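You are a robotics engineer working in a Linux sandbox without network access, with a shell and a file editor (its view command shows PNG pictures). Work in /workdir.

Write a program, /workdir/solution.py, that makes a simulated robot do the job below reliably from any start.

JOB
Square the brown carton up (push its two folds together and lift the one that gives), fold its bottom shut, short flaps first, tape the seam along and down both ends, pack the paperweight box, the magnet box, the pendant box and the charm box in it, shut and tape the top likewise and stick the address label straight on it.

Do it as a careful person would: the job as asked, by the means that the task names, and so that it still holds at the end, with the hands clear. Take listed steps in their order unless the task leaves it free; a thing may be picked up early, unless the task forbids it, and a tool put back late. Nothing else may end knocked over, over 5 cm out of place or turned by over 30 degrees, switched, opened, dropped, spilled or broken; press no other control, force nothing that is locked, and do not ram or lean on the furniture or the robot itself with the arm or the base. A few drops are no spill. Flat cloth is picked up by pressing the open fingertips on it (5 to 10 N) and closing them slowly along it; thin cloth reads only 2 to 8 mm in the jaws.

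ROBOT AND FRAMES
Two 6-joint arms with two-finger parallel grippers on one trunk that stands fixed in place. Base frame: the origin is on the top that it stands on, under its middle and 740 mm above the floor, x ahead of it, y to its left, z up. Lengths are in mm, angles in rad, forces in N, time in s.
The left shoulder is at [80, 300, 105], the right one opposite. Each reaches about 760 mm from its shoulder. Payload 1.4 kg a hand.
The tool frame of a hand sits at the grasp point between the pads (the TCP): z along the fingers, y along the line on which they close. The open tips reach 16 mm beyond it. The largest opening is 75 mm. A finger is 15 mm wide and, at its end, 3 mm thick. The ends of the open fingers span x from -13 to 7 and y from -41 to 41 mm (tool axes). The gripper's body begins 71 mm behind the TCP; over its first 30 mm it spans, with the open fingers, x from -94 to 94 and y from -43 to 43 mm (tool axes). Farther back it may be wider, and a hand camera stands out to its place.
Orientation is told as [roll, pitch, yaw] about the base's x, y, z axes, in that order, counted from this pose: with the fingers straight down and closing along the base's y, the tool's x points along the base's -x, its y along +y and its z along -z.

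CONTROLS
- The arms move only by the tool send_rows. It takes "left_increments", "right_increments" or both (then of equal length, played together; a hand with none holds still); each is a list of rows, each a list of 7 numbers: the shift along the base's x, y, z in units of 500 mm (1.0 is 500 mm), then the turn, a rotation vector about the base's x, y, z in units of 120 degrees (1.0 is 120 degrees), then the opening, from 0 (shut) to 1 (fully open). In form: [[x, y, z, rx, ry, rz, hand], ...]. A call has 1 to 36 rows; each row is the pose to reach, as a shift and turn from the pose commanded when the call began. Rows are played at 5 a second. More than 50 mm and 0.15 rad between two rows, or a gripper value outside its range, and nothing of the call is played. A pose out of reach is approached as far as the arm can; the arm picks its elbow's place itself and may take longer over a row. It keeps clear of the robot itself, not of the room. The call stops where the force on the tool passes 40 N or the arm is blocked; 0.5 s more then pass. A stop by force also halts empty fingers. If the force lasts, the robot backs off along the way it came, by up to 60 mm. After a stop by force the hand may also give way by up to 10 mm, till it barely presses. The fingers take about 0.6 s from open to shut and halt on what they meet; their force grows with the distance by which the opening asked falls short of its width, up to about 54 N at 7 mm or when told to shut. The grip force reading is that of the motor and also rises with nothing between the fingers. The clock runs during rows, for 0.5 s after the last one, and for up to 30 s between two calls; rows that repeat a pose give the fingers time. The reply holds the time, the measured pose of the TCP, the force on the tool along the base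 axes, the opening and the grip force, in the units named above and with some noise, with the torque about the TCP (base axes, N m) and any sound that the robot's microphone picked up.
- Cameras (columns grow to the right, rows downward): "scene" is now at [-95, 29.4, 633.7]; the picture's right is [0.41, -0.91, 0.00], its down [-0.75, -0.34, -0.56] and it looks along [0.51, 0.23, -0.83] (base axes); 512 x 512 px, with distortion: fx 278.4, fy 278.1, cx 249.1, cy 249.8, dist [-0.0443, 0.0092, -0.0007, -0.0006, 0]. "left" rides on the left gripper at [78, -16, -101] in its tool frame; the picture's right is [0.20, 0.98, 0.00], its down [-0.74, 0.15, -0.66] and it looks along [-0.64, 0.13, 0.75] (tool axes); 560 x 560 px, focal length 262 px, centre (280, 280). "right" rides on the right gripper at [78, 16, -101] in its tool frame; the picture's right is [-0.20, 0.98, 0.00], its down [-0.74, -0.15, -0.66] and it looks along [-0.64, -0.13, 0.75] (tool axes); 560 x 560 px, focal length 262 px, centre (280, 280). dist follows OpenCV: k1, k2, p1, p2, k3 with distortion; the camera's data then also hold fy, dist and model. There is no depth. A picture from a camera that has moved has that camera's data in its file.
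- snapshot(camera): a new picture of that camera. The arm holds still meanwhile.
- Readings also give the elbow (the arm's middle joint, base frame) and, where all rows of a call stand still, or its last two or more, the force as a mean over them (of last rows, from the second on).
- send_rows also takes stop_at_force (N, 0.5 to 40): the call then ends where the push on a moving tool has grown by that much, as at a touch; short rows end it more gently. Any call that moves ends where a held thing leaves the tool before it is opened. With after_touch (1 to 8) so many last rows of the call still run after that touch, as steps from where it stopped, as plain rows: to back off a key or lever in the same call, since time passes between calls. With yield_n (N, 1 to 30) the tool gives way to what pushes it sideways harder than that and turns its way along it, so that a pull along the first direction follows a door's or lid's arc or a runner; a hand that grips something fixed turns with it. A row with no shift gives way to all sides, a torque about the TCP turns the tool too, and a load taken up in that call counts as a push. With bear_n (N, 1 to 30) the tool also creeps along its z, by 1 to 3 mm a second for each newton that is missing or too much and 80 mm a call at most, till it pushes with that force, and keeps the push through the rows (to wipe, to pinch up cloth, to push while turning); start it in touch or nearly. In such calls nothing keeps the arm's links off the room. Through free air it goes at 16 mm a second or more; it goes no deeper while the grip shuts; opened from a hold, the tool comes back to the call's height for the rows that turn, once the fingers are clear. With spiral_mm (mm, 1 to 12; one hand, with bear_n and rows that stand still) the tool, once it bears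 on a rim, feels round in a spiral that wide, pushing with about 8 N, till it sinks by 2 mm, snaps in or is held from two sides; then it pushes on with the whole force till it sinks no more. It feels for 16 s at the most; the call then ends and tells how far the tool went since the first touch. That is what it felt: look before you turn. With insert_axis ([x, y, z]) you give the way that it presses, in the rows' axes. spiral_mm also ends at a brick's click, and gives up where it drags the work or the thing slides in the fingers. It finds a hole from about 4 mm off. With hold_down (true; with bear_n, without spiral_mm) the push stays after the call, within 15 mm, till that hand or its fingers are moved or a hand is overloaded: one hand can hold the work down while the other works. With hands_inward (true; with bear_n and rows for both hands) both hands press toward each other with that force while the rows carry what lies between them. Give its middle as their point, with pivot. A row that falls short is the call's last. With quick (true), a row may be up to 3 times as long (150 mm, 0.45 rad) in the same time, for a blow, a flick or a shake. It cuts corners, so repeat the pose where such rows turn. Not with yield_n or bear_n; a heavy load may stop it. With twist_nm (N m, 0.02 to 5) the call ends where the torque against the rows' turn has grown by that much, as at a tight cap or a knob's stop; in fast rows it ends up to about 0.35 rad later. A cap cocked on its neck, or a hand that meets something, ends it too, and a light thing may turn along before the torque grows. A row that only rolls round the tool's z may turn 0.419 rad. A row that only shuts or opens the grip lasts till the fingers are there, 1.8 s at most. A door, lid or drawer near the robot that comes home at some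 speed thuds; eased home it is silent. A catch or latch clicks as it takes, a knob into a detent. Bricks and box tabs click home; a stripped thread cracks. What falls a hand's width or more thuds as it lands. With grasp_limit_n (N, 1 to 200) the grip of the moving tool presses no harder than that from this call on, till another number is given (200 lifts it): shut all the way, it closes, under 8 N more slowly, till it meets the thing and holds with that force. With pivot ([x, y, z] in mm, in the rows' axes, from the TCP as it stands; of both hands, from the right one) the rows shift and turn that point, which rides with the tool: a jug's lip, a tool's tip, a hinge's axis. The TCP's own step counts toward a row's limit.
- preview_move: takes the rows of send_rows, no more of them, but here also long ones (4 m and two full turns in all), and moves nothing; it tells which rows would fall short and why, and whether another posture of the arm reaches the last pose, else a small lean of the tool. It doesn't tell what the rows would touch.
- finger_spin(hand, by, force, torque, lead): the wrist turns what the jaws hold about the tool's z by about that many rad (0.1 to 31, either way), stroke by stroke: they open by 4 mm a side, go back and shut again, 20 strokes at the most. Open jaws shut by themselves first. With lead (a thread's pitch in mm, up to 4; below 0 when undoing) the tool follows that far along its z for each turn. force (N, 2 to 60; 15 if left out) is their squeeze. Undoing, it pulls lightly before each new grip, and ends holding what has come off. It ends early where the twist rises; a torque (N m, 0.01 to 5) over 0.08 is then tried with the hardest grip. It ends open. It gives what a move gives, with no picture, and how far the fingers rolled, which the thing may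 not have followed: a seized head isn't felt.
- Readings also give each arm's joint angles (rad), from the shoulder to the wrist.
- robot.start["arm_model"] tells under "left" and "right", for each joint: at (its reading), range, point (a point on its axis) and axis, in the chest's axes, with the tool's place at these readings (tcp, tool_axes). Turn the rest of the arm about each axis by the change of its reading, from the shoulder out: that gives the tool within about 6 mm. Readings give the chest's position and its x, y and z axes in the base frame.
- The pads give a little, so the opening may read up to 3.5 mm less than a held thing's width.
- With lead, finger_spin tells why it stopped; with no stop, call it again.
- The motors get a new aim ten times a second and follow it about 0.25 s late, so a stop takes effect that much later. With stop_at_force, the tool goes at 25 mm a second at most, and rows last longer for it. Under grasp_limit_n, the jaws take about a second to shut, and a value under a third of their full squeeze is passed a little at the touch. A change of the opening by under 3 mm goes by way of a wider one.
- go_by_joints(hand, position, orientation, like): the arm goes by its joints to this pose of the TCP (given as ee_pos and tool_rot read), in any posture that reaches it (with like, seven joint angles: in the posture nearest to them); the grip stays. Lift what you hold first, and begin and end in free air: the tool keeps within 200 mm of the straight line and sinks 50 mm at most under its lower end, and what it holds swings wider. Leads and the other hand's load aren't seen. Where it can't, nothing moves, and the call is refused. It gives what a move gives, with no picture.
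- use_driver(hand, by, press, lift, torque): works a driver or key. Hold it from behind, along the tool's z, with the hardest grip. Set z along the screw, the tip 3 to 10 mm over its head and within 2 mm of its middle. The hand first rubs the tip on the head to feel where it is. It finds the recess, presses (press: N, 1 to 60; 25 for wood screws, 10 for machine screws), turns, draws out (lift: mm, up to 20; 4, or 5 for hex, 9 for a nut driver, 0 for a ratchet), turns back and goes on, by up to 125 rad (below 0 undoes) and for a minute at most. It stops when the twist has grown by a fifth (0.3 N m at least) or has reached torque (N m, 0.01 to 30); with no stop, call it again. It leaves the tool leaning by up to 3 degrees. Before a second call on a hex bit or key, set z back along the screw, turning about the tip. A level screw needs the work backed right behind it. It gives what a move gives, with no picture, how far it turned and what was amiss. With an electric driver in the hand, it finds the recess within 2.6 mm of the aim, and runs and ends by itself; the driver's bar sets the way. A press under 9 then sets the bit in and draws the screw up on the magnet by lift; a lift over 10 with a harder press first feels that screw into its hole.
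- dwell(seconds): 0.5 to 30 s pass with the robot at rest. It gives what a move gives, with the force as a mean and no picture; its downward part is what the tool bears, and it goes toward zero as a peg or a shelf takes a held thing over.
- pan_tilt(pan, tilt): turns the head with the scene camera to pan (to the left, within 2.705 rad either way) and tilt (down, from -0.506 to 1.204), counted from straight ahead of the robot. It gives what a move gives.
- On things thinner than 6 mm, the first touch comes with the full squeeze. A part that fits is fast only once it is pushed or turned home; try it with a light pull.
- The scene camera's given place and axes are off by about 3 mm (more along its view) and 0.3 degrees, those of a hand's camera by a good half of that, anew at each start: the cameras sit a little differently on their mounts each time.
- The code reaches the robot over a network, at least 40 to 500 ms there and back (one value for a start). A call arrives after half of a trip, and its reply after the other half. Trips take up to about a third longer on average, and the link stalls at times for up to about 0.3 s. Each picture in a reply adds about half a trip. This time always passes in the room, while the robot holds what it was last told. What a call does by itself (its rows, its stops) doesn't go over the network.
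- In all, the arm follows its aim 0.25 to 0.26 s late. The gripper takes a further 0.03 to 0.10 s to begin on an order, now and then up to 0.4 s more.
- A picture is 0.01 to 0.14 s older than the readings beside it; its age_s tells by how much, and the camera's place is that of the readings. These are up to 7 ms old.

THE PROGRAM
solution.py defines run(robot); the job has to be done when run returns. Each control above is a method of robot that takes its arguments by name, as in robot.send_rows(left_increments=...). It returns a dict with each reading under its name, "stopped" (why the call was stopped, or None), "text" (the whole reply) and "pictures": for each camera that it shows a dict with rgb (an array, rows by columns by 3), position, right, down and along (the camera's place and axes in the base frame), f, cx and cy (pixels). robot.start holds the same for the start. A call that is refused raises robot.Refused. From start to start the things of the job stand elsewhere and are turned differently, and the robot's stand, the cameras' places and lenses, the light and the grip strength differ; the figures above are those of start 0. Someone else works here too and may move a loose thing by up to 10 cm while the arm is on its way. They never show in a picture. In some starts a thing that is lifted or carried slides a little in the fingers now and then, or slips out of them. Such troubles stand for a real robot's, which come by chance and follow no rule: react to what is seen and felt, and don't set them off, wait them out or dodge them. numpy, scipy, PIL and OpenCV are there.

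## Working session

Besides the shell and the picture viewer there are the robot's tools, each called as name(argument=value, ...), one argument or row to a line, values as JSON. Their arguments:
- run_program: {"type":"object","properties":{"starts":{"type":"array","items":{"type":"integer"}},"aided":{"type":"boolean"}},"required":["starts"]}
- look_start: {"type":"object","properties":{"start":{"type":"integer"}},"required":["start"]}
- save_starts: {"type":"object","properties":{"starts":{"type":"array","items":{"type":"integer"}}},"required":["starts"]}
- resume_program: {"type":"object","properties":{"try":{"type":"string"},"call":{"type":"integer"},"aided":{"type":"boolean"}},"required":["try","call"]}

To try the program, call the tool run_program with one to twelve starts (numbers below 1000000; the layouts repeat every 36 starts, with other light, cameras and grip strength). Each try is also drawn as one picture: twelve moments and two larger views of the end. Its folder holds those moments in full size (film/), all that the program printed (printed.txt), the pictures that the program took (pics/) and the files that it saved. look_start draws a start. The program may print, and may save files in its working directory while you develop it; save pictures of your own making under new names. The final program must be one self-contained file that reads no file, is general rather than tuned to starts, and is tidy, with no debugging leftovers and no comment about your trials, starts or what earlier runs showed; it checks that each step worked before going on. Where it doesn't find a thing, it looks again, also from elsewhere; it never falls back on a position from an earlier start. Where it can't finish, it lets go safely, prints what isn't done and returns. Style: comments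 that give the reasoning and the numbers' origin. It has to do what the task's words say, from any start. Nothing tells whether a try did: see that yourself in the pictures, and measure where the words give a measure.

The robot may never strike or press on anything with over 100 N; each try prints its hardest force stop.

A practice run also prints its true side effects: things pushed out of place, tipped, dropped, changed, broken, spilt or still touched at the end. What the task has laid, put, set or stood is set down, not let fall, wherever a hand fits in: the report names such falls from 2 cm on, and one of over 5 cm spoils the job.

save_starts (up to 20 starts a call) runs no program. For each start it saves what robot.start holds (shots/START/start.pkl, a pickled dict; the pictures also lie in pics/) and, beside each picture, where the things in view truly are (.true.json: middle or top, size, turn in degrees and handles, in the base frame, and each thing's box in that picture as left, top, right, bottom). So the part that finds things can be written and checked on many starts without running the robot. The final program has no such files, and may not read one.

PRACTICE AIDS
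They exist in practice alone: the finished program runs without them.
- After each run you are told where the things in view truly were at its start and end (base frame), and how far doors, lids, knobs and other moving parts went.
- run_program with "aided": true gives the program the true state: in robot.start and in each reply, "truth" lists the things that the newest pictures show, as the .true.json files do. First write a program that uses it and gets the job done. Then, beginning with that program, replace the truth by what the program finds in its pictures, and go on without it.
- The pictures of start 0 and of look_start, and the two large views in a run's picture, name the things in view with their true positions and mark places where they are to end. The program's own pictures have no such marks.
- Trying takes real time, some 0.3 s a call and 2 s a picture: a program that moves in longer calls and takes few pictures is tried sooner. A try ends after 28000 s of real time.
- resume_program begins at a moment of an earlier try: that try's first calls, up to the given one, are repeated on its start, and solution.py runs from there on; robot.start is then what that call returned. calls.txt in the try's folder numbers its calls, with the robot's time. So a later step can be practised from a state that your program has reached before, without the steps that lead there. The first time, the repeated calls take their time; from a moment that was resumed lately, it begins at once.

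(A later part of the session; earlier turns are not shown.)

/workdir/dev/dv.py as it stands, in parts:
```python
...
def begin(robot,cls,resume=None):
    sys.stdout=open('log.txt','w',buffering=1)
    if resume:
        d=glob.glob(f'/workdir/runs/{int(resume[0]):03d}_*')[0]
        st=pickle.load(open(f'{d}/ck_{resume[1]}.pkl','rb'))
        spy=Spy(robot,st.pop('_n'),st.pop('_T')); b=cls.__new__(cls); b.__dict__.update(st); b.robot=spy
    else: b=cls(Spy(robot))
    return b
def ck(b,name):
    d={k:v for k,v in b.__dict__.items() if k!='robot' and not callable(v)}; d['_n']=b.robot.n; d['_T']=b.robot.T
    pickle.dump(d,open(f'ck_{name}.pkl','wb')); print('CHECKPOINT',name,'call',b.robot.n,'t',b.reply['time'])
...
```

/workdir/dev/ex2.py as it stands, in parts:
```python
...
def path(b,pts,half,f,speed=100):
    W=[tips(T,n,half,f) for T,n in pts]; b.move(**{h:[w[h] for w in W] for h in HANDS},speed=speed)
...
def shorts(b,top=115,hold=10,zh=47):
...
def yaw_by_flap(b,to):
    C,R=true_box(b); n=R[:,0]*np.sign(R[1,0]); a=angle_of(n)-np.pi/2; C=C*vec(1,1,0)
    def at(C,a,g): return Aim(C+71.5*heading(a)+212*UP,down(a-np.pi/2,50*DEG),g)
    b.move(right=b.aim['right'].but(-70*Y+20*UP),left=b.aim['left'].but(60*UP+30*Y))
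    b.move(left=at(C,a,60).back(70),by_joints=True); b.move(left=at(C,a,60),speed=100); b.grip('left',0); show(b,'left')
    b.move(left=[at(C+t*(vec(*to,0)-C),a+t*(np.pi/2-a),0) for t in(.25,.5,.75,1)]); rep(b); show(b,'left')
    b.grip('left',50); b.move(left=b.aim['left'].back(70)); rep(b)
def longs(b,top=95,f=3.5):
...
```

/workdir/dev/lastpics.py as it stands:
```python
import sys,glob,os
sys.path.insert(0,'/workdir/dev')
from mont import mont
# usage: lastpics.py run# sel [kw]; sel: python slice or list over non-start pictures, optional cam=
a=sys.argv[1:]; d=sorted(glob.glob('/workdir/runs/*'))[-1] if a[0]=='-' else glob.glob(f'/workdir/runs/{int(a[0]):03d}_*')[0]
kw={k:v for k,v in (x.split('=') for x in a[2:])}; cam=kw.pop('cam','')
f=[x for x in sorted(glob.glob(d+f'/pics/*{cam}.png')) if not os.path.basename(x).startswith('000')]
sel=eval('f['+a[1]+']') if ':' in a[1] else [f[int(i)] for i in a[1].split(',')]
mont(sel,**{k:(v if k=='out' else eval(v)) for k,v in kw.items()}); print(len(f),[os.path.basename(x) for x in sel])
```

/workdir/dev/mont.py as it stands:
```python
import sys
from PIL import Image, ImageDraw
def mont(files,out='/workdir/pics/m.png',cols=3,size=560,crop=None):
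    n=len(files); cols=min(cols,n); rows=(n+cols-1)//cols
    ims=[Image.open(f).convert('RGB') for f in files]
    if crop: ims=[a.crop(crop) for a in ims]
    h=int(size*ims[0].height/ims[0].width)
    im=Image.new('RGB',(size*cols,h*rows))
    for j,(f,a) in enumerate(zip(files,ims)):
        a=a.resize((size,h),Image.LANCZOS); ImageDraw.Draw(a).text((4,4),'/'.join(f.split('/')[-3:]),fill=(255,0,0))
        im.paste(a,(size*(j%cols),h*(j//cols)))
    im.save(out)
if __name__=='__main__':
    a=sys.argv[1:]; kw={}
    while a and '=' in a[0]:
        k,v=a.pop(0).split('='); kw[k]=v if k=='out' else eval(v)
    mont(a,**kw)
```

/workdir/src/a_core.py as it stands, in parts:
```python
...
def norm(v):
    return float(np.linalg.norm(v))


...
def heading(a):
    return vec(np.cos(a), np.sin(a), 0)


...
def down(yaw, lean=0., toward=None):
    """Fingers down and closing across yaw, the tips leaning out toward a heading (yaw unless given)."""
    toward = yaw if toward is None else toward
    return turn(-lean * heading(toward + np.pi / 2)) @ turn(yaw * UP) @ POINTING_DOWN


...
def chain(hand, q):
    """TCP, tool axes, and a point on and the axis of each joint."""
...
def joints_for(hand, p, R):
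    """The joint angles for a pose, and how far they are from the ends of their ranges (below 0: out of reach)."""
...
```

```bash
cd /workdir && cat shots/13/pics/000_scene.true.json 2>/dev/null | head -c 6000; ls shots/13 shots/13/pics; cat runs/036_start13/log.txt | cut -c1-220
```

```text
{"time_s": 0.0, "things": [{"name": "brown carton", "centre": [247.0, -187.0, 2.0], "size": [200.0, 101.0, 4.0], "yaw": 98.0, "tilt": 0, "foot_top_z": [0.0, 4.0]}, {"name": "paperweight box", "centre": [182.0, -502.0, 28.0], "size": [54.0, 54.0, 40.0], "yaw": -129.0, "tilt": 0, "foot_top_z": [8.0, 48.0], "box": [387, 268, 416, 298]}, {"name": "brown carton inside", "top": [292.0, -181.0, 74.0], "size": [188.0, 128.0], "yaw": 98.0}, {"name": "magnet box", "centre": [115.0, -576.0, 28.0], "size": [54.0, 54.0, 40.0], "yaw": -137.0, "tilt": 0, "foot_top_z": [8.0, 48.0], "box": [426, 281, 459, 315]}, {"name": "pendant box", "centre": [257.0, -568.0, 28.0], "size": [54.0, 54.0, 40.0], "yaw": -134.0, "tilt": 0, "foot_top_z": [8.0, 48.0], "box": [393, 242, 421, 270]}, {"name": "charm box", "centre": [190.0, -643.0, 28.0], "size": [54.0, 54.0, 40.0], "yaw": -126.0, "tilt": 0, "foot_top_z": [8.0, 48.0], "box": [430, 255, 459, 283]}, {"name": "address label", "centre": [277.0, 312.0, 75.0], "size": [76.0, 114.0, 0.0], "yaw": 121.0, "tilt": 0, "foot_top_z": [75.0, 76.0], "box": [41, 292, 95, 349]}, {"name": "brown carton left bottom flap", "centre": [333.0, -205.0, 8.0], "handles": [[357.0, -179.0, 9.0]], "moves": "turns", "axis": [-0.14, 0.99, 0.03], "pivot": [298.0, -210.0, 8.0], "now": 0.0, "shut_open": [90.0, 0.0], "box": [250, 251, 303, 284]}, {"name": "label feeder", "centre": [254.0, 299.0, 38.0], "size": [120.0, 118.0, 75.0], "yaw": 121.0, "tilt": 0, "foot_top_z": [0.0, 75.0], "box":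 [38, 296, 122, 375]}, {"name": "brown carton front bottom flap", "centre": [333.0, -175.0, 2.0], "handles": [[364.0, -203.0, 2.0]], "moves": "turns", "axis": [0.14, -0.99, 0.0], "pivot": [298.0, -180.0, 2.0], "now": 0.0, "shut_open": [90.0, 0.0], "box": [248, 251, 291, 284]}, {"name": "brown carton left wall", "centre": [252.0, -217.0, 8.0], "moves": "turns", "axis": [0.99, 0.14, 0.0], "pivot": [242.0, -148.0, 9.0], "now": 2.0, "shut_open": [90.0, 0.0], "box": [260, 269, 323, 314]}, {"name": "brown carton left top flap", "centre": [170.0, -229.0, 8.0], "handles": [[143.0, -233.0, 8.0]], "moves": "turns", "axis": [0.14, -0.99, -0.03], "pivot": [205.0, -224.0, 8.0], "now": 0.0, "shut_open": [90.0, 0.0], "box": [276, 296, 337, 339]}, {"name": "brown carton front top flap", "centre": [162.0, -199.0, 2.0], "handles": [[135.0, -203.0, 2.0]], "moves": "turns", "axis": [-0.14, 0.99, 0.0], "pivot": [197.0, -194.0, 2.0], "now": 0.0, "shut_open": [90.0, 0.0], "box": [266, 316, 338, 352]}, {"name": "red tape gun", "centre": [208.0, 115.0, 29.0], "size": [307.0, 125.0, 58.0], "yaw": -175.0, "tilt": 0, "foot_top_z": [0.0, 58.0], "handles": [[299.0, 140.0, 29.0]], "box": [138, 280, 197, 416]}, {"name": "brown carton back bottom flap", "centre": [313.0, -37.0, 11.0], "handles": [[335.0, -1.0, 11.0]], "moves": "turns", "axis": [-0.14, 0.99, 0.0], "pivot": [278.0, -42.0, 11.0], "now": 0.0, "shut_open": [90.0, 0.0], "box": [180, 265, 258, 310]}, {"name": "brown carton back wall", "centre": [228.0, -49.0, 11.0], "moves": "turns", "axis": [0.99, 0.14, 0.0], "pivot": [213.0, 50.0, 9.0], "now": 178.0, "shut_open": [90.0, 0.0], "box": [185, 283, 276, 348]}]}shots/13:
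pics
start.pkl

shots/13/pics:
000_left.json
000_left.png
000_left.true.json
000_right.json
000_right.png
000_right.true.json
000_scene.json
000_scene.png
000_scene.true.json
   BOX [318. -94. 122.] ex [  -2. -100.   -0.] ez [   0.    0. -100.] th 87 
   BOX [316. -96. 121.] ex [  -2. -100.   -0.] ez [   0.    0. -100.] th 87 lb=40 rb=39
    tips in box [-78.  16. -85.] [ 73.  11. -84.] F [-1.5  5.4 -0.2] [-1.3 -4.8  0. ]
   BOX [310. -96. 121.] ex [  -2. -100.    0.] ez [   0.   -0. -100.] th 87 bt=6 lb=85 rb=84
    tips in box [-61.  17. -53.] [ 56.  11. -52.] F [-2.7  4.3  0.4] [-0.5 -2.1  0.7]
 [91]  l at [294.2 -34.4 174.4] off [3.  5.9 2.7] [ 0.  -1.  -0.1] F [-2.7  4.3  0.4] gap 0.0
 [91]  r at [ 298.3 -150.9  173.4] off [ 9.  -3.6  1.8] [-0.1 -2.7 -0.2] F [-0.5 -2.1  0.7] gap 0.1
   BOX [310. -95. 121.] ex [  -2. -100.   -0.] ez [   0.    0. -100.] th 87 bt=6 fb=-3 lb=116 rb=107
    tips in box [-64.  17. -34.] [ 60.  12. -28.] F [2.5 0.5 4.9] [-0.3 -0.3  4.3]
 [93]  l at [294.9 -31.5 155.6] off [3.7 3.1 9.9] [-0.8 -1.4 -0. ] F [2.5 0.5 4.9] gap 0.0
 [93]  r at [ 297.7 -155.6  149.6] off [ 8.4 -2.6  3.8] [ 0.4 -2.7 -0.1] F [-0.3 -0.3  4.3] gap 0.1
   BOX [310. -95. 121.] ex [  -2. -100.   -0.] ez [   0.    0. -100.] th 87 bt=6 fb=-3 lb=116 rb=107
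    tips in box [-64.  17. -33.] [ 60.  12. -28.] F [ 1.4 -0.2  4.6] [-1.2 -1.1  2.3]
   BOX [310. -98. 122.] ex [  -2. -100.    0.] ez [   0.   -0. -100.] th 87 lb=64 rb=64
    tips in box [-63.  15. -71.] [ 58.  14. -73.] F [ 0.6 -0.3 -0.4] [-0.5  0.1 -0.4]
   BOX [310. -98. 122.] ex [  -2. -100.    0.] ez [   0.   -0. -100.] th 87 lb=64 rb=59
    tips in box [-108.    6. -103.] [ 103.    7. -100.] F [-1.   0.1 -1.6] [-0.9  1.4 -2. ]
   BOX [310. -98. 122.] ex [  -2. -100.    0.] ez [   0.   -0. -100.] th 87 lb=64 rb=59
   BOX [310. -98. 122.] ex [  -2. -100.   -0.] ez [   0.    0. -100.] th 87 lb=64 rb=59
    tips in box [-68.  18. -80.] [ 67.  23. -79.] F [-4.3  3.3 -4.5] [-1.2 -0.9 -0.9]
   BOX [308. -98. 121.] ex [  -2. -100.    0.] ez [   0.   -0. -100.] th 87 bt=2 lb=90 rb=88
    tips in box [-58.  20. -50.] [ 57.  25. -49.] F [-2.3  3.5  0.3] [-2.4 -2.4 -0.8]
 [105]  l at [288.4 -39.6 171.6] off [ 5.5  4.  -0.2] [ 0.3 -0.8  0.1] F [-2.3  3.5  0.3] gap 0.0
 [105]  r at [ 281.9 -154.8  170. ] off [ 0.9 -4.2 -1.7] [-0.5 -0.4  0.1] F [-2.4 -2.4 -0.8] gap 0.1
   BOX [308. -98. 121.] ex [  -1. -100.    0.] ez [   0.   -0. -100.] th 87 bt=3 lb=120 rb=108
    tips in box [-62.  20. -32.] [ 63.  26. -26.] F [ 2.7 -2.3  4. ] [-1.7 -1.6  1.4]
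 [107]  l at [288.6 -35.8 153.4] off [5.6 2.  7.5] [-0.8 -1.7  0.1] F [ 2.7 -2.3  4. ] gap 0.0
 [107]  r at [ 281.2 -160.9  147.5] off [ 0.3 -4.7  1.7] [-0.2 -0.6  0.1] F [-1.7 -1.6  1.4] gap 0.1
   BOX [308. -98. 121.] ex [  -1. -100.    0.] ez [   0.   -0. -100.] th 87 bt=3 lb=120 rb=108
    tips in box [-62.  20. -32.] [ 63.  25. -26.] F [ 1.7 -1.   4. ] [-0.8 -1.5  1.8]
   BOX [308. -98. 122.] ex [  -1. -100.    0.] ez [   0.   -0. -100.] th 87 lb=69 rb=65
    tips in box [-61.  21. -71.] [ 61.  20. -75.] F [ 3.4 -2.5  2.5] [1.9 0.9 2. ]
   BOX [308. -98. 122.] ex [  -1. -100.    0.] ez [   0.   -0. -100.] th 87 lb=69 rb=62
    tips in box [-105.   11. -103.] [ 107.   14. -101.] F [ 3.3 -2.1  2.5] [-0.9  1.5 -3.3]
   BOX [308. -98. 122.] ex [  -1. -100.    0.] ez [   0.   -0. -100.] th 87 lb=69 rb=62
   BOX [308. -98. 122.] ex [  -1. -100.   -0.] ez [   0.    0. -100.] th 87 lb=69 rb=62
    tips in box [-68.  19. -79.] [ 68.  24. -79.] F [-2.8  2.5 -3. ] [-1.7 -0.4 -1.8]
   BOX [307. -98. 121.] ex [  -1. -100.    0.] ez [   0.   -0. -100.] th 87 bt=2 lb=91 rb=89
    tips in box [-58.  22. -49.] [ 56.  27. -48.] F [-0.9  3.9 -2.2] [-0.9 -2.2 -1.1]
 [119]  l at [285.3 -40.1 170.6] off [ 4.6  4.1 -1.1] [ 0.1 -0.9  0. ] F [-0.9  3.9 -2.2] gap 0.0
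 [119]  r at [ 279.7 -154.1  169.3] off [ 0.1 -2.9 -2.5] [-0.6 -0.4  0.1] F [-0.9 -2.2 -1.1] gap 0.1
   BOX [307. -98. 121.] ex [  -1. -100.    0.] ez [   0.   -0. -100.] th 87 bt=2 lb=121 rb=109
    tips in box [-62.  21. -31.] [ 63.  27. -25.] F [ 1.6 -1.9  4. ] [-1.1 -2.2  2.7]
 [121]  l at [286.  -36.2 152.1] off [5.2 2.3 6.3] [-0.6 -1.3 -0.2] F [ 1.6 -1.9  4. ] gap 0.0
 [121]  r at [ 279.  -161.   146.8] off [-0.5 -4.   1. ] [-0.4 -0.5  0.1] F [-1.1 -2.2  2.7] gap 0.1
   BOX [306. -98. 121.] ex [  -1. -100.    0.] ez [   0.   -0. -100.] th 87 bt=2 lb=121 rb=112
    tips in box [-62.  22. -29.] [ 63.  27. -26.] F [1.1 0.1 2.9] [-1.9 -1.4  1.7]
   BOX [307. -98. 122.] ex [  -1. -100.    0.] ez [   0.   -0. -100.] th 87 lb=72 rb=67
    tips in box [-61.  20. -70.] [ 61.  21. -74.] F [-1.1 -1.2  0.9] [2.1 1.1 3.4]
   BOX [307. -98. 122.] ex [  -1. -100.    0.] ez [   0.   -0. -100.] th 87 lb=72 rb=67
    tips in box [-105.   14. -103.] [ 106.   13. -101.] F [ 3.5 -2.3  2.6] [ 0.6  1.  -1.4]
```

View /workdir/runs/035_start13/film.png

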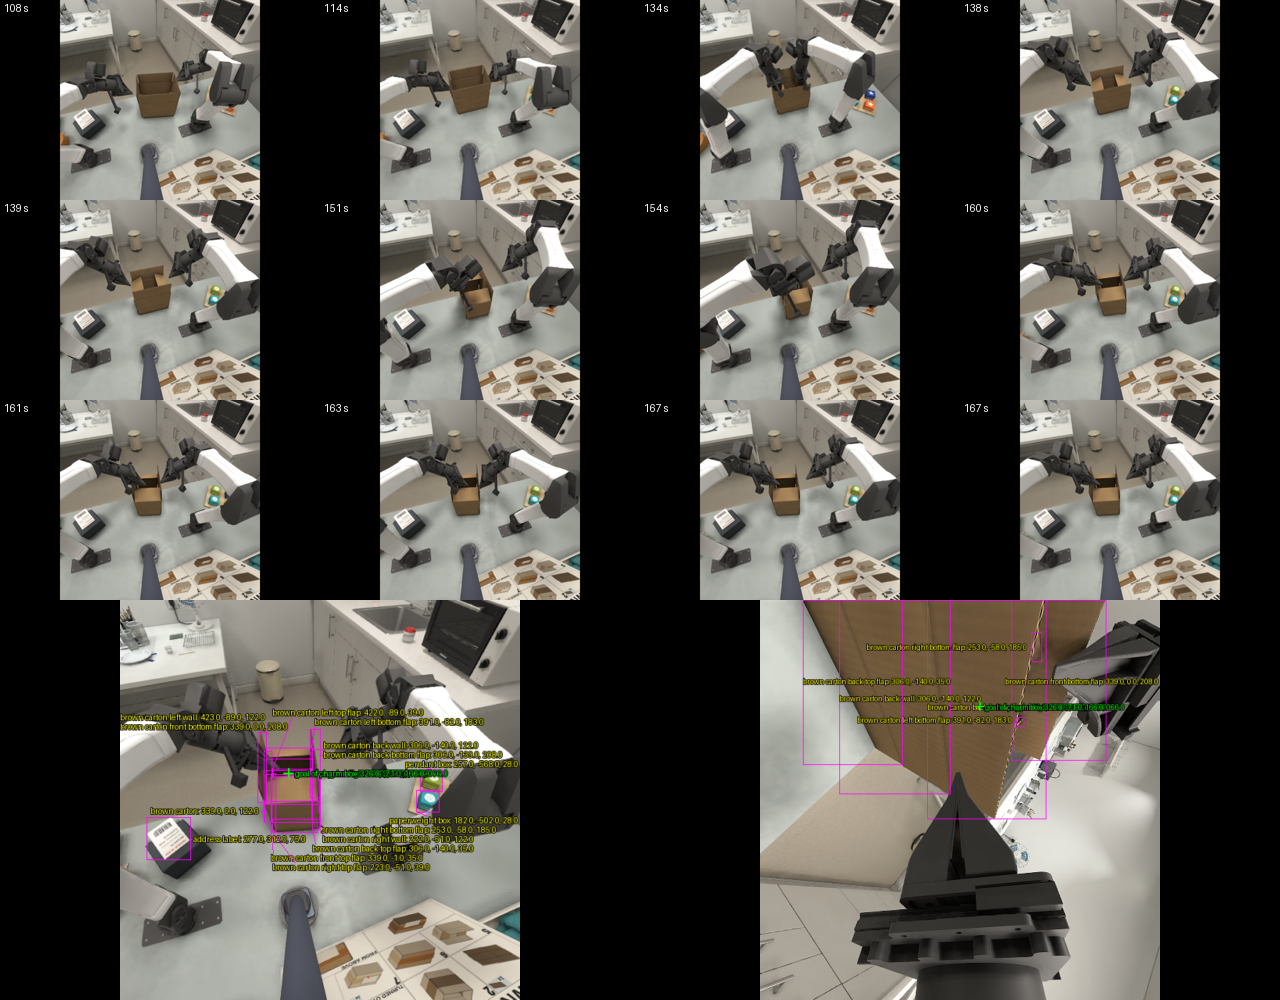

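```bash
cd /workdir && cat runs/035_start13/log.txt | cut -c1-220; cat runs/035_start13/printed.txt | tail -30
```

```text
   BOX [310. -98. 122.] ex [  -2. -100.    0.] ez [   0.   -0. -100.] th 87 lb=65 rb=62
 [104]  l at [380.7 -97.6 215.4] off [-0.8  1.2  3.4] [-0.4 -0.2 -0.3] F [-3.5  4.5  0. ] gap 2.5
   BOX [ 292. -107.  123.] ex [100.   1.   2.] ez [   2.   -0. -100.] th 87 fb=-3 lb=65 rb=62
    tips in box [ 13. -85. -95.] [  13.  165. -121.] F [0.7 4.3 1.3] [-1.   1.1 -2. ]
 [106]  l at [301.8 -22.3 218.3] off [1.8 6.2 6.3] [ 0.3 -0.9 -0.2] F [0.7 4.3 1.3] gap 2.5
   BOX [ 293. -107.  122.] ex [100.   1.   0.] ez [   0.    0. -100.] th 87 lb=65 rb=62
    tips in box [ -44.  -68. -138.] [  10.  165. -123.] F [ 0.9  3.6 -4.1] [-1.1  0.7 -2. ]
CHECKPOINT yawed call 109 t 154.2
   BOX [ 293. -107.  122.] ex [100.   1.   0.] ez [   0.    0. -100.] th 87 lb=65 rb=62
   BOX [ 314. -100.  125.] ex [ 99. -14.  -0.] ez [  -1.   -6. -100.] th 88 lb=65 rb=62
    tips in box [ -30.  -41. -103.] [-15.  73. -92.] F [-3.3  1.8 -0.3] [ 1.6 -2.9  1.6]
   BOX [318. -80. 121.] ex [ 98. -20.  -0.] ez [  -0.   -0. -100.] th 88 lb=65 rb=62
    tips in box [-27.  -8. -93.] [-15.  73. -87.] F [-2.2  3.5  0.8] [-2.1 -2.6  0.4]
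   BOX [322. -74. 121.] ex [ 97. -22.   0.] ez [   0.    0. -100.] th 90 fb=6 lb=66 rb=62
    tips in box [-25.   8. -78.] [-14.  73. -48.] F [-1.2  5.2 10.6] [-1.2 -4.4  1.9]
 [117]  l at [296.3 -76.5 199. ] off [ 3.5  7.1 28.5] [-2.9 -3.4 -0.2] F [-1.2  5.2 10.6] gap 0.0
 [117]  r at [ 292.6 -142.4  169.8] off [ -0.6 -12.   -0.7] [-2.4 -0.1 -1.7] F [-1.2 -4.4  1.9] gap 0.1
   BOX [323. -74. 121.] ex [ 98. -20.   0.] ez [   0.   -0. -100.] th 89 fb=5 lb=65 rb=62
    tips in box [-27.  10. -84.] [-18.  74. -65.] F [ 2.8 -0.9  5.2] [ 2.2 -1.6 -0.2]
   BOX [323. -70. 122.] ex [ 98. -19.   0.] ez [   0.   -0. -100.] th 87 lb=65 rb=62
    tips in box [ -33.  -30. -106.] [  -9.  116. -105.] F [ 1.5 -1.7  1.2] [-1.3  2.6 -2.8]
CHECKPOINT longs call 121 t 166.7
```

```bash
cd /workdir && cat > solution.py <<'E'
import sys; sys.path.insert(0,'/workdir/dev')
from ex2 import *
@guard
def run(robot):
    b=begin(robot,Arms,(34,'placed'))
    shorts(b,152,.5); ck(b,'shorts')
    yaw_by_flap(b,(300,-100)); ck(b,'yawed')
    longs(b); ck(b,'longs')
E
python3 dev/mock.py "shorts=(318,-94,122,-90),longs=(300,-100,122,0)"
```

```text
MOCK ok  3.1 -1.5]
    tips in box [ -70.   18. -108.] [  82.   18. -108.] F [ 2.5 -2.  -0.3] [-2.4  3.1 -1.5]
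CHECKPOINT longs call 105 t 152.09999999999997
```

resume_program(
  try="034_start13",
  call=85,
  aided=true,
)

```text
start 13: the program ran to its end; ended at 159 s after 36 calls; force stops 0; side effects: order carton back is still touched; order carton front bottom is still touched; picture: runs/037_start13/film.png
truly, at the start (base frame, mm): brown carton middle [247.0, -187.0, 2.0], turned 98.0 degrees; paperweight box middle [182.0, -502.0, 28.0], turned -129.0 degrees; brown carton inside top [292.0, -181.0, 74.0], turned 98.0 degrees; magnet box middle [115.0, -576.0, 28.0], turned -137.0 degrees; pendant box middle [257.0, -568.0, 28.0], turned -134.0 degrees; charm box middle [190.0, -643.0, 28.0], turned -126.0 degrees; address label middle [277.0, 312.0, 75.0], turned 121.0 degrees; brown carton left bottom flap middle [333.0, -205.0, 8.0], turned to 0.0 degrees (shut 90.0, open 0.0); label feeder middle [254.0, 299.0, 38.0], turned 121.0 degrees; brown carton front bottom flap middle [333.0, -175.0, 2.0], turned to 0.0 degrees (shut 90.0, open 0.0); brown carton left wall middle [252.0, -217.0, 8.0], turned to 2.0 degrees (shut 90.0, open 0.0); brown carton left top flap middle [170.0, -229.0, 8.0], turned to 0.0 degrees (shut 90.0, open 0.0); brown carton front top flap middle [162.0, -199.0, 2.0], turned to 0.0 degrees (shut 90.0, open 0.0); red tape gun middle [208.0, 115.0, 29.0], turned -175.0 degrees; brown carton back bottom flap middle [313.0, -37.0, 11.0], turned to 0.0 degrees (shut 90.0, open 0.0); brown carton back wall middle [228.0, -49.0, 11.0], turned to 178.0 degrees (shut 90.0, open 0.0)
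truly, at the end (base frame, mm): brown carton middle [329.0, -90.0, 114.0], turned -177.0 degrees; paperweight box middle [182.0, -502.0, 28.0], turned -129.0 degrees; brown carton inside top [334.0, -118.0, 193.0], turned -177.0 degrees; pendant box middle [257.0, -568.0, 28.0], turned -134.0 degrees; address label middle [277.0, 312.0, 75.0], turned 121.0 degrees; brown carton back wall middle [332.0, -202.0, 203.0], turned to 92.8 degrees (shut 90.0, open 0.0); brown carton front bottom flap middle [329.0, -36.0, 181.0], turned to -0.1 degrees (shut 90.0, open 0.0); brown carton back bottom flap middle [333.0, -148.0, 271.0], turned to -0.0 degrees (shut 90.0, open 0.0); brown carton right bottom flap middle [263.0, -115.0, 208.0], turned to 72.8 degrees (shut 90.0, open 0.0); brown carton right wall middle [229.0, -151.0, 164.0], turned to 87.2 degrees (shut 90.0, open 0.0); brown carton back top flap middle [332.0, -255.0, 135.0], turned to 1.4 degrees (shut 90.0, open 0.0); brown carton left bottom flap middle [397.0, -108.0, 195.0], turned to 80.2 degrees (shut 90.0, open 0.0); brown carton right top flap middle [228.0, -203.0, 99.0], turned to -1.5 degrees (shut 90.0, open 0.0); brown carton left wall middle [432.0, -140.0, 154.0], turned to 87.2 degrees (shut 90.0, open 0.0); brown carton front top flap middle [328.0, -147.0, 49.0], turned to 7.2 degrees (shut 90.0, open 0.0); brown carton left top flap middle [431.0, -192.0, 89.0], turned to 1.0 degrees (shut 90.0, open 0.0)
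truly, parts that move: brown carton left bottom flap turns from 90 (shut) to 0 (open) degrees: 0 at the start, 0 to 142 on the way, 80.2 at the end; brown carton front bottom flap turns from 90 (shut) to 0 (open) degrees: 0 at the start, -3 to 14.1 on the way, -0.1 at the end; brown carton left wall turns from 90 (shut) to 0 (open) degrees: 2 at the start, 2 to 89.2 on the way, 87.2 at the end; brown carton left top flap turns from 90 (shut) to 0 (open) degrees: 0 at the start, 0 to 1 on the way, 1 at the end; brown carton front top flap turns from 90 (shut) to 0 (open) degrees: 0 at the start, -2.4 to 7.2 on the way, 7.2 at the end; brown carton back bottom flap turns from 90 (shut) to 0 (open) degrees: 0 at the start, 0 to 0 on the way, -0 at the end; brown carton back wall turns from 90 (shut) to 0 (open) degrees: 178 at the start, 90.8 to 178 on the way, 92.8 at the end; brown carton right wall turns from 90 (shut) to 0 (open) degrees: 87 at the start, 86.8 to 89.2 on the way, 87.2 at the end
```

```bash
cd /workdir && dev/log
```

```text
/workdir/runs/037_start13 20:57
   BOX [318. -94. 122.] ex [  -2. -100.    0.] ez [   0.   -0. -100.] th 87 
   BOX [317. -96. 121.] ex [  -2. -100.    0.] ez [  -0.   -0. -100.] th 87 lb=39 rb=40
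    tips in box [-78.  17. -85.] [ 72.  11. -85.] F [0.4 4.3 1.1] [ 0.8 -4.8  3. ]
   BOX [310. -96. 121.] ex [  -1. -100.   -0.] ez [   0.    0. -100.] th 87 bt=6 lb=85 rb=84
    tips in box [-61.  17. -53.] [ 54.  11. -52.] F [-2.6  3.8  0.8] [ 0.1 -2.4  0.7]
 [91]  l at [294.  -34.5 174.7] off [2.8 5.8 3. ] [ 0.1 -0.9  0. ] F [-2.6  3.8  0.8] gap 0.0
 [91]  r at [ 298.6 -150.2  173.5] off [ 9.2 -2.9  1.8] [ 0.1 -2.8 -0.4] F [ 0.1 -2.4  0.7] gap 0.1
   BOX [312. -96. 121.] ex [  -1. -100.    0.] ez [   0.   -0. -100.] th 87 bt=5 lb=142 rb=131
    tips in box [-75.  16. -16.] [72. 17. -9.] F [ 1.9 -0.4  3.5] [-1.8  1.6  0.6]
 [93]  l at [296.4 -20.8 137. ] off [ 4.9 -3.3  9.3] [-1.9 -1.4 -0.1] F [ 1.9 -0.4  3.5] gap 0.0
 [93]  r at [ 293.2 -168.4  130.3] off [4.3 1.7 2.6] [ 1.  -1.3  0. ] F [-1.8  1.6  0.6] gap 0.1
   BOX [312. -96. 121.] ex [  -1. -100.    0.] ez [   0.   -0. -100.] th 87 bt=5 lb=142 rb=131
    tips in box [-75.  16. -16.] [72. 18. -9.] F [ 1.3 -1.6  3.9] [-1.1  1.1  0.8]
   BOX [316. -98. 122.] ex [  -2. -100.    0.] ez [   0.   -0. -100.] th 87 lb=79 rb=73
    tips in box [-64.  20. -69.] [ 57.  19. -73.] F [ 5.2 -4.   2.5] [3.2 0.4 3.3]
   BOX [316. -98. 122.] ex [  -2. -100.    0.] ez [   0.   -0. -100.] th 87 lb=79 rb=73
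    tips in box [-108.   13. -103.] [ 103.   12. -101.] F [-1.2  0.2 -1.4] [-1.7  0.9 -2.5]
CHECKPOINT shorts call 99 t 129.3
   BOX [316. -98. 122.] ex [  -2. -100.    0.] ez [   0.   -0. -100.] th 87 lb=79 rb=73
 [104]  l at [387.5 -98.3 217.5] off [0.3 0.8 5.5] [-0.3 -0.4  0.2] F [0.4 0.8 1. ] gap 2.6
   BOX [ 295. -108.  124.] ex [100.   2.   3.] ez [   3.   -0. -100.] th 87 fb=-3 ft=-2 lb=79 rb=73
    tips in box [ 13. -85. -96.] [  10.  165. -120.] F [ 1.1  5.2 -0.6] [-0.3 -0.1  0. ]
 [106]  l at [303.4 -22.2 220.8] off [3.4 6.3 8.8] [-0.1 -1.4  0. ] F [ 1.1  5.2 -0.6] gap 2.6
   BOX [ 296. -107.  122.] ex [100.   2.   0.] ez [   0.    0. -100.] th 87 lb=79 rb=73
    tips in box [ -46.  -68. -138.] [   5.  165. -123.] F [0.2 0.1 0. ] [-0.5  0.8  0. ]
CHECKPOINT yawed call 109 t 145.5
   BOX [ 296. -107.  122.] ex [100.   2.   0.] ez [   0.    0. -100.] th 87 lb=79 rb=73
   BOX [ 331. -144.  144.] ex [ 99.   2. -11.] ez [ -6. -72. -69.] th 89 fb=12 lb=79 rb=73
    tips in box [ -43.  -61. -114.] [-29.  74. -21.] F [-3.7  9.9 -4.8] [ 1.3 -9.1  2. ]
   BOX [ 340. -142.  131.] ex [ 99.   6. -10.] ez [ -1. -78. -63.] th 89 fb=13 lb=80 rb=73
    tips in box [ -45.  -60. -115.] [-29.  74. -21.] F [ 0.3 14.4  1.2] [ -0.3 -14.4   3.8]
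   BOX [ 342. -135.  104.] ex [ 99.  13. -10.] ez [  7. -88. -47.] th 89 fb=14 lb=80 rb=74
    tips in box [ -46.  -58. -117.] [-29.  73. -19.] F [-0.6 15.  -0.4] [ -0.1 -11.7  10.5]
 [117]  l at [280.4 -10.4 112.8] off [-15.3  73.2 -57.7] [19.1  7.6  3.8] F [-0.6 15.  -0.4] gap 5.1
 [117]  r at [ 322.  -155.1  180.1] off [ 25.3 -24.7   9.6] [-5.2 -7.7 -3.9] F [ -0.1 -11.7  10.5] gap 0.1
   BOX [ 347. -140.  119.] ex [99. 12. -6.] ez [  7. -82. -58.] th 89 fb=14 lb=81 rb=74
    tips in box [ -45.  -58. -117.] [-30.  73. -21.] F [-0.4 12.8 -0.4] [  1.4 -10.5   5.4]
   BOX [ 330. -146.  159.] ex [100.   5.  -5.] ez [ -1. -62. -78.] th 87 lb=80 rb=73
    tips in box [ -40.  -76. -117.] [-30.  74. -22.] F [ 1.   1.6 -0.7] [-1.1 -1.5 -2.3]
CHECKPOINT longs call 121 t 158.4
```

```bash
cd /workdir
cat > dev/cloud.py <<'E'
from dv import *
def _finger():
    P=[]
    for z in np.arange(16,-60,-6.):
        x0=np.interp(-z,(-16,0,15,30,43,55,58),(-8,-14,-27,-45,-64,-88,-90)); th=np.interp(-z,(-16,58),(3,26))
        for x in np.linspace(x0,6,max(2,int((6-x0)/14)+2)):
            t=th*np.interp(x,(-90,-45,6),(.55,.95,1)); P+=[(x,0,z),(x,t,z)]
    return np.array(P)
FING=_finger()
def _body(s0):
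    P=[(x,y,z) for x in np.linspace(-94,7,9) for y in np.linspace(-43,43,7) for z in(-62,-77,-92) if x in(-94,7) or abs(y)==43 or z==-62]
    P+=[(-44+31*np.cos(t),31*np.sin(t),z) for t in np.arange(0,6.28,.52) for z in(-105,-125,-145,-165,-190)]
    v=[np.array(a) for a in([.2*-s0,.98,0],[-.74,-.15*s0,-.66],[-.64,-.13*s0,.75])]
    P+=[tuple(vec(78,16*s0,-105)+15*(i*v[0]+j*v[1]+k*v[2])) for i in(-1,1) for j in(-1,1) for k in(-1,1)]
    P+=[(x,s0*x/5,-118+d) for x in(0,15,30,45,60) for d in(-6,6)]
    return np.array(P,float)
BODY={'left':_body(-1),'right':_body(1)}
def hand_pts(h,g=0):
    F=np.vstack([FING+vec(0,g/2,0),FING*vec(1,-1,1)-vec(0,g/2,0)]); return np.vstack([F,BODY[h]])
def world(h,a,g=None):
    """cloud (n,4) of hand+arm, distance of each point from tip level, margin"""
    g=(a.gap or 0) if g is None else g; p=a.p-a.R@a.at; q,m=joints_for(h,p,a.R); _,_,pts,ax=chain(h,q); L=hand_pts(h,g)
    A=[(*(pts[4]),34),(*(pts[4]-40*ax[4]),33),(*pts[3],40),(*(pts[3]+(pts[4]-pts[3])/2),36)]+[(*(pts[3]+t*(pts[2]-pts[3])),33) for t in(.2,.4,.6,.8)]+[(*pts[2],48)]+[(*(pts[2]+t*(pts[1]-pts[2])),38) for t in(.25,.5,.75,1)]+[(*(BASE[h]-60*UP),45)]
    return np.vstack([np.c_[p+L@a.R.T,0*L[:,0]],A]),np.r_[16-L[:,2],[300]*len(A)],m,q
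def sd(B,C,R,half):
    d=np.abs((B[:,:3]-C)@R)-half; return np.linalg.norm(np.maximum(d,0),axis=1)+np.minimum(d.max(1),0)-B[:,3]
def plates(C,a,zh,near=0,far=0,right=0,left=0):
    """upright box with seam heading a, long hinge height zh; flap angles deg"""
    e,n=heading(a),heading(a+np.pi/2); C=vec(C[0],C[1],0); P={}
    for k,o,d,w,z,phi in(('near',-e,101.5,67,zh-3,near),('far',e,101.5,67,zh-3,far),('right',-n,71.5,101,zh,right),('left',n,71.5,101,zh,left)):
        t=np.cross(UP,o); r=np.cos(phi*DEG)*UP-np.sin(phi*DEG)*o
        P[k]=(C+d*o+z*UP+35*r,np.column_stack([t,r,np.cross(t,r)]),vec(w,35,2))
        P[k+'_wall']=(C+d*o+z/2*UP,np.column_stack([t,UP,np.cross(t,UP)]),vec(w+2,z/2,2))
    return P
def others(h,B):
    """clearance to table, mast, own upper arm/base"""
    H=B[:-10]; own=B[-5:]
    return min((B[:-1,2]-B[:-1,3]).min()+8,(np.hypot(B[:,0],B[:,1])-B[:,3]-np.where(B[:,2]<110,50,25)).min(),pair(H,own)-8)
def pair(A,B): return (np.linalg.norm(A[:,None,:3]-B[None,:,:3],axis=2)-A[:,None,3]-B[None,:,3]).min()
def search(f,x0,s,n=1500,seed=0,rounds=5):
    r=np.random.default_rng(seed); best=np.array(x0,float); fb=f(best); s=np.array(s,float)
    for k in range(rounds):
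        for i in range(n//rounds):
            x=best+s*r.normal(size=len(s))*(r.random(len(s))<.6); v=f(x)
            if v>fb: best,fb=x,v
        s*=.55
    return best,fb
E
cat > dev/f5.py <<'E'
from cloud import *
import sys
def hold_pose(h,C,a,zh,x):
    yaw,lean,tow,sx,sy,sz=x
    return Aim(vec(*C,zh)+sx*heading(a)+sy*heading(a+np.pi/2)+sz*UP,down(yaw*DEG,lean*DEG,tow*DEG),0)
def ev(h,C,a,zh,side,x,say=False):
    A=hold_pose(h,C,a,zh,x); B,dist,m,q=world(h,A); l=(B[:,:3]-vec(*C,zh-1))@np.column_stack([heading(a),heading(a+np.pi/2),UP])
    ang=[]
    for s in(-1,1):
        r=101.5-s*l[:,0]; ok=(np.hypot(r,l[:,2])<70-12)&(abs(l[:,1])<67-8)&(B[:,3]==0)
        ang.append(np.degrees(np.arctan2(r[ok],l[ok,2])).max() if ok.any() else -np.min(np.hypot(r,l[:,2])))
    P=plates(C,a,zh,90,90,**{side:38})
    c={k:sd(B,*v).min() for k,v in P.items() if k not in('near','far')}
    c['other']=others(h,B); c['m']=m*60; c['ang']=(min(ang)-95)*1.+10; c['over']=(115-max(ang))+10
    c['left' if side=='right' else 'right']+=6
    if say: print('   ',{k:round(v) for k,v in c.items() if v<25},'ang',np.round(ang),'q',np.round(q,2).tolist())
    v=np.array(list(c.values())); return v.min()+.02*np.minimum(v,25).mean()
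if __name__=='__main__':
  h=sys.argv[1]
  for a in eval(sys.argv[2]):
   for side in('right','left'):
    res=[]
    for seed,(d,y) in enumerate([(d,y) for d in(0,180) for y in(-35,35)]):
        f=lambda x:min(ev(h,(300,-100),a*DEG,zh,side,x) for zh in(172,105))
        res.append(search(f,[a+d+180+y,45,a+d,55 if d==0 else -55,0,-8],[25,12,25,8,12,5],n=700,seed=seed))
    x,v=max(res,key=lambda r:r[1]); print(h,a,side,round(v,1),x); ev(h,(300,-100),a*DEG,172,side,x,True)
E
cd dev; export OMP_NUM_THREADS=1; (time python3 f5.py left "(0,10,20,30,45)") > /tmp/l.txt 2>&1 & (python3 f5.py right "(-40,-20,0,20,90,110)") > /tmp/r.txt 2>&1; wait; cat /tmp/l.txt /tmp/r.txt
```

```text
left 0 right 5.5 [196.3  46.4 -42.7  48.9  10.4  -0.7]
    {'near_wall': 17, 'right': 10, 'left': 5, 'left_wall': 11, 'm': 13, 'ang': 7, 'over': 19} ang [106.  92.] q [-1.12, 0.12, 1.83, 0.42, -0.27, 1.85]
left 0 left 5.9 [194.   41.6  -6.6  63.4 -32.9   4.2]
    {'right': 6, 'right_wall': 8, 'left': 11, 'm': 16, 'ang': 6} ang [97. 91.] q [-1.23, 0.65, 1.0, 1.12, -0.64, 1.79]
left 10 right 6.8 [379.3  43.8 243.3 -58.6 -26.9  -1.8]
    {'right': 7, 'left': 6, 'left_wall': 9, 'ang': 10} ang [97. 95.] q [-0.85, 0.5, 1.25, 1.04, 0.7, -1.31]
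left 10 left 7.6 [186.1  41.6  10.9  76.2 -23.9  -5.5]
    {'far_wall': 19, 'right': 7, 'right_wall': 8, 'left': 8, 'm': 7, 'ang': 15, 'over': 17} ang [100. 108.] q [-1.2, 0.8, 0.77, 1.41, -0.71, 1.89]
left 20 right 7.8 [201.4  32.5  10.   43.8  14.8 -23.9]
    {'near_wall': 15, 'right': 8, 'left': 7, 'left_wall': 8, 'm': 12, 'over': 13} ang [112. 111.] q [-1.22, 0.6, 1.09, 1.34, -0.56, 1.57]
left 20 left 5.5 [239.4  39.7 -14.2  58.8 -40.6 -22.3]
    {'near_wall': 24, 'right': 5, 'right_wall': 9, 'left': 8, 'm': 24, 'ang': 13, 'over': 6} ang [ 98. 119.] q [-1.18, 0.65, 1.02, 1.0, -0.54, 1.06]
left 30 right 6.1 [226.3  38.7  -1.3  46.   16.7  -6.5]
    {'near_wall': 15, 'right': 7, 'left': 6, 'left_wall': 15, 'm': 23, 'ang': 12, 'over': 25} ang [100.  97.] q [-1.24, 0.49, 1.24, 1.15, -0.63, 1.18]
left 30 left 5.0 [319.4  50.6 238.1 -42.6 -22.2 -19.8]
    {'right': 5, 'right_wall': 8, 'left': 6, 'm': 14, 'ang': 5, 'over': 18} ang [107.  90.] q [-0.82, 0.78, 0.83, 1.22, 0.84, -0.25]
left 45 right 8.7 [219.5  44.6 -27.1  44.8 -37.2  -9.8]
    {'right': 9, 'left': 8, 'left_wall': 14, 'ang': 14, 'over': 25} ang [ 99. 100.] q [-1.17, 0.32, 1.56, 0.62, -0.47, 1.44]
left 45 left 5.5 [265.8  52.9   9.3  47.9 -37.6  -7.9]
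    {'near_wall': 8, 'right': 5, 'right_wall': 13, 'left': 5, 'm': 6, 'ang': 15, 'over': 7} ang [118. 100.] q [-1.24, 0.9, 0.63, 1.39, -0.91, 0.51]

real	1m50.973s
user	1m25.209s
sys	0m0.106s
right -40 right 6.4 [119.6  32.5 -39.1  53.6  23.3 -12.8]
    {'near_wall': 21, 'right': 9, 'left': 6, 'left_wall': 7, 'm': 9, 'ang': 8, 'over': 18} ang [ 93. 107.] q [0.94, 0.29, 1.49, 1.39, 0.57, -1.14]
right -40 left 7.7 [137.9  39.  -31.4  62.6 -15.7 -11.1]
    {'near_wall': 25, 'right': 7, 'right_wall': 9, 'left': 7, 'm': 19, 'ang': 20, 'over': 16} ang [105. 109.] q [0.98, 0.02, 1.87, 1.22, 0.68, -1.44]
right -20 right 7.7 [162.8  35.8 -23.6  58.3  21.2 -14.9]
    {'right': 8, 'left': 8, 'left_wall': 7, 'm': 9, 'ang': 16, 'over': 14} ang [101. 111.] q [0.98, 0.09, 1.78, 1.14, 0.61, -1.9]
right -20 left 6.2 [143.7  36.6  10.9  66.4 -17.8 -11. ]
    {'right': 6, 'right_wall': 14, 'left': 7, 'm': 16, 'ang': 11, 'over': 16} ang [ 96. 109.] q [0.81, -0.3, 2.13, 0.77, 0.35, -1.8]
right 0 right 5.3 [167.4  35.7 -19.   54.6  21.1  -9.1]
    {'near_wall': 25, 'right': 21, 'left': 5, 'left_wall': 5, 'm': 7, 'ang': 6, 'over': 21} ang [ 91. 104.] q [1.03, 0.09, 1.76, 1.14, 0.61, -1.94]
right 0 left 7.8 [353.1  41.7 113.1 -55.9  32.4 -15.2]
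    {'right': 7, 'right_wall': 9, 'left': 8, 'm': 17, 'ang': 9, 'over': 15} ang [110.  94.] q [0.42, 0.1, 1.77, 1.26, -0.73, 0.54]
right 20 right 5.7 [150.9  39.7 -16.3  48.9 -24.1   3.4]
    {'right': 6, 'left': 6, 'left_wall': 6, 'm': 22, 'ang': 5} ang [90. 91.] q [1.01, 0.0, 1.84, 1.08, 0.66, -1.7]
right 20 left 5.5 [382.9  53.8 110.7 -44.5  36.4 -24.4]
    {'right': 5, 'right_wall': 5, 'm': 19, 'ang': 15, 'over': 8} ang [117. 100.] q [0.34, 0.11, 1.85, 1.21, -0.94, -0.08]
right 90 right 6.1 [287.7  31.1  52.   44.6  17.2 -28. ]
    {'near_wall': 16, 'right': 7, 'left': 6, 'left_wall': 9, 'm': 8, 'ang': 20, 'over': 9} ang [105. 116.] q [0.63, -0.33, 2.16, 0.79, -0.14, 1.93]
right 90 left 6.5 [274.   35.  114.   47.2  -2.3 -11.4]
    {'right': 6, 'right_wall': 7, 'left': 6, 'm': 11, 'ang': 10, 'over': 23} ang [ 95. 102.] q [0.38, 0.14, 1.7, 1.33, -0.61, 1.88]
right 110 right 7.0 [289.8  33.9 118.   53.5  39.  -11.5]
    {'right': 16, 'left': 7, 'left_wall': 7, 'm': 12, 'ang': 7, 'over': 19} ang [ 92. 106.] q [0.43, -0.0, 1.84, 1.34, -0.59, 1.64]
right 110 left 7.6 [288.2  40.3 115.4  63.6 -19.   -2.9]
    {'right': 8, 'right_wall': 7, 'left': 7, 'm': 13, 'ang': 12} ang [97. 99.] q [0.41, 0.2, 1.65, 1.32, -0.7, 1.65]
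```

```bash
cd /workdir && ls pics | head -50; grep -l -i "roller\|gun" runs/*/solution.py | tr '\n' ' '; echo; ls runs/01[0-9]_*/pics | head -5; for r in 010 011 012 013 014 015 016; do echo $r $(ls runs/${r}_*/pics | wc -l) $(wc -l runs/${r}_*/solution.py); done
```

```text
m.png
m0.png
m1.png
m2.png
s0.png
runs/017_start13/solution.py runs/018_start13/solution.py runs/019_start13/solution.py runs/020_start13/solution.py runs/022_start13/solution.py runs/023_start13/solution.py 
runs/010_start13/pics:
008_scene.json
008_scene.png
022_scene.json
022_scene.png
010 8 41 runs/010_start13/solution.py
011 22 19 runs/011_start13/solution.py
012 22 17 runs/012_start13/solution.py
013 14 20 runs/013_start13/solution.py
014 18 22 runs/014_start13/solution.py
015 26 29 runs/015_start13/solution.py
016 2 11 runs/016_start13/solution.py
```

```bash
cd /workdir && cat runs/019_start13/solution.py; ls runs/017_start13/pics runs/018_start13/pics runs/019_start13/pics | grep png | tr '\n' ' '; python3 dev/lastpics.py 19 0:8 size=400 cols=4
```

```text
import sys; sys.path.insert(0,'/workdir/dev')
from mo import *
def run(robot):
    tofile()
    b=Bot(robot,('018_start13','above')); up=np.array([0,0,1.])
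    ps=np.radians(-60); psi=np.array([np.cos(ps),np.sin(ps),0]); s=np.cross(up,psi); RO=np.array([181,32,-2.])
    O=np.array([200,-110,20.])
    def at(t,z,beta,f=0,ft=0):
        be=np.radians(beta); R=frame(psi,-(np.cos(be)*s+np.sin(be)*up)); p=O+t*s+z*up-R@RO
        return (*loads('left',p,R,[(4*up,(45,0,0)),(-f*up+ft*s,RO)]),0)
    def to(*a,**k): b.go('left',*at(*a)[:2],**k)
    def rep(tag):
        p,R=b.pose('left'); print(tag,'roller',p+R@RO,'F',b.force('left'),'T',b.r['left_torque']); b.tr('gun','tape'); b.snap('right')
    to(-20,30,65); to(-20,0,65,0,step=8); to(-20,0,65,7,step=8); b.call('dwell',seconds=1); rep('touch7')
    to(30,0,65,7,step=8); rep('30')
    to(30,0,65,14,step=8); b.call('dwell',seconds=1); rep('touch14')
    to(110,0,65,14,step=8); rep('110'); b.ck('laid')
    to(110,0,65,0,step=8); to(110,40,65,0,step=8); rep('up')
000_left.png 000_right.png 000_scene.png 021_left.png 025_left.png 027_scene.png 030_scene.png 031_left.png 034_scene.png 036_scene.png 045_scene.png 046_right.png 048_scene.png 049_right.png 051_scene.png 052_right.png 054_scene.png 055_right.png 057_scene.png 058_right.png 060_scene.png 061_right.png 063_scene.png 064_right.png 066_scene.png 067_right.png 048_right.png 054_scene.png 055_right.png 057_scene.png 058_right.png 062_scene.png 063_right.png 065_scene.png 066_right.png 070_scene.png 071_right.png 11 ['048_right.png', '054_scene.png', '055_right.png', '057_scene.png', '058_right.png', '062_scene.png', '063_right.png', '065_scene.png']
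```

View /workdir/pics/m.png

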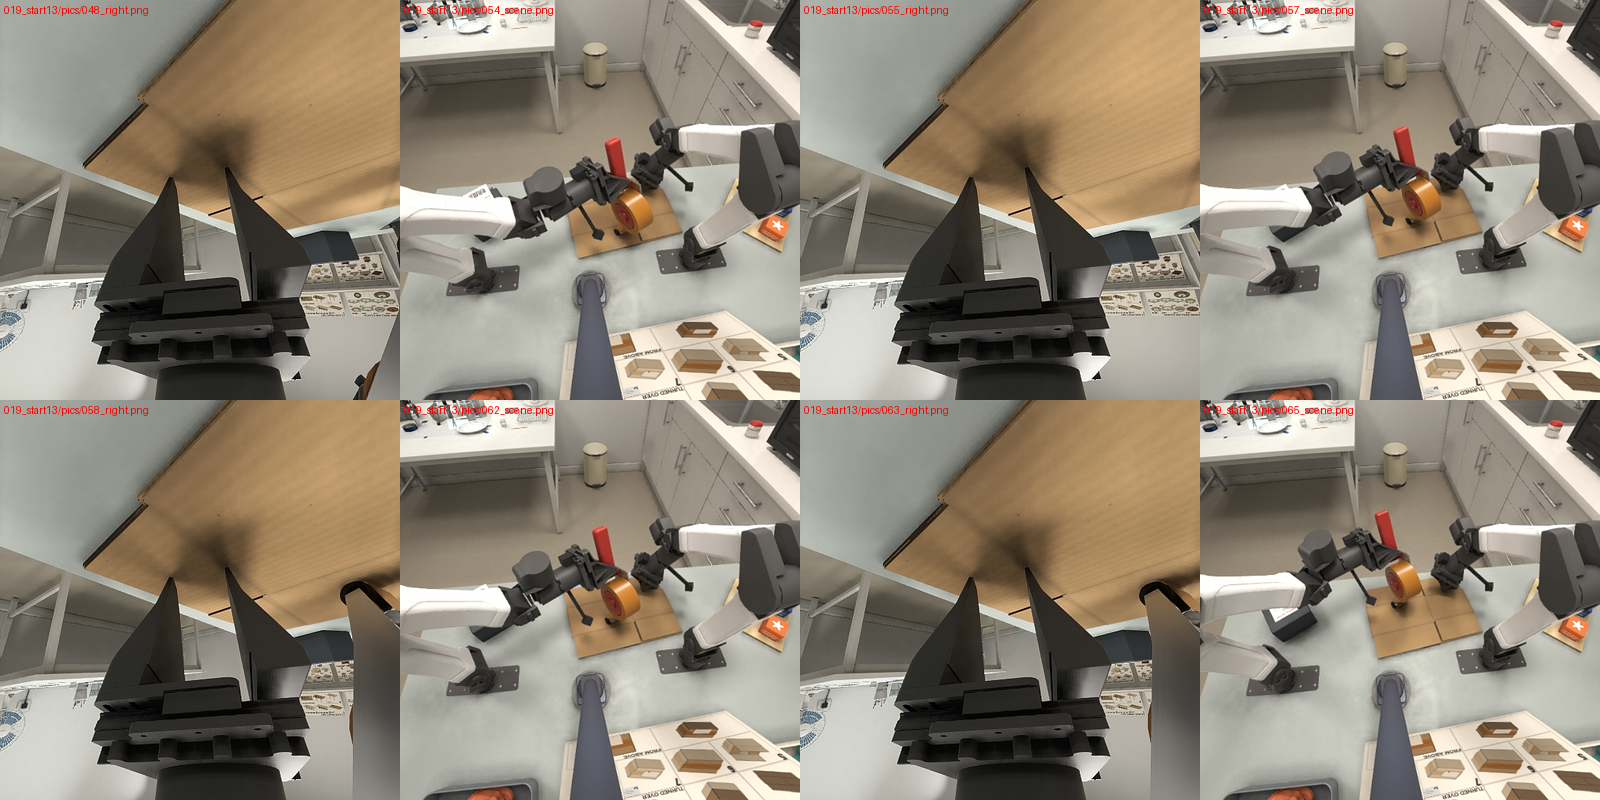

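```bash
cd /workdir && python3 - <<'E'
import sys; sys.path.insert(0,'dev')
from cam import *
import glob
a=Image.open('runs/017_start13/pics/021_left.png').resize((840,840),Image.LANCZOS); b=Image.open('runs/017_start13/pics/025_left.png').resize((840,840),Image.LANCZOS)
m=Image.new('RGB',(1680,840)); m.paste(a,(0,0)); m.paste(b,(840,0)); m.save('pics/m.png')
E
```

```text
(no output)
```

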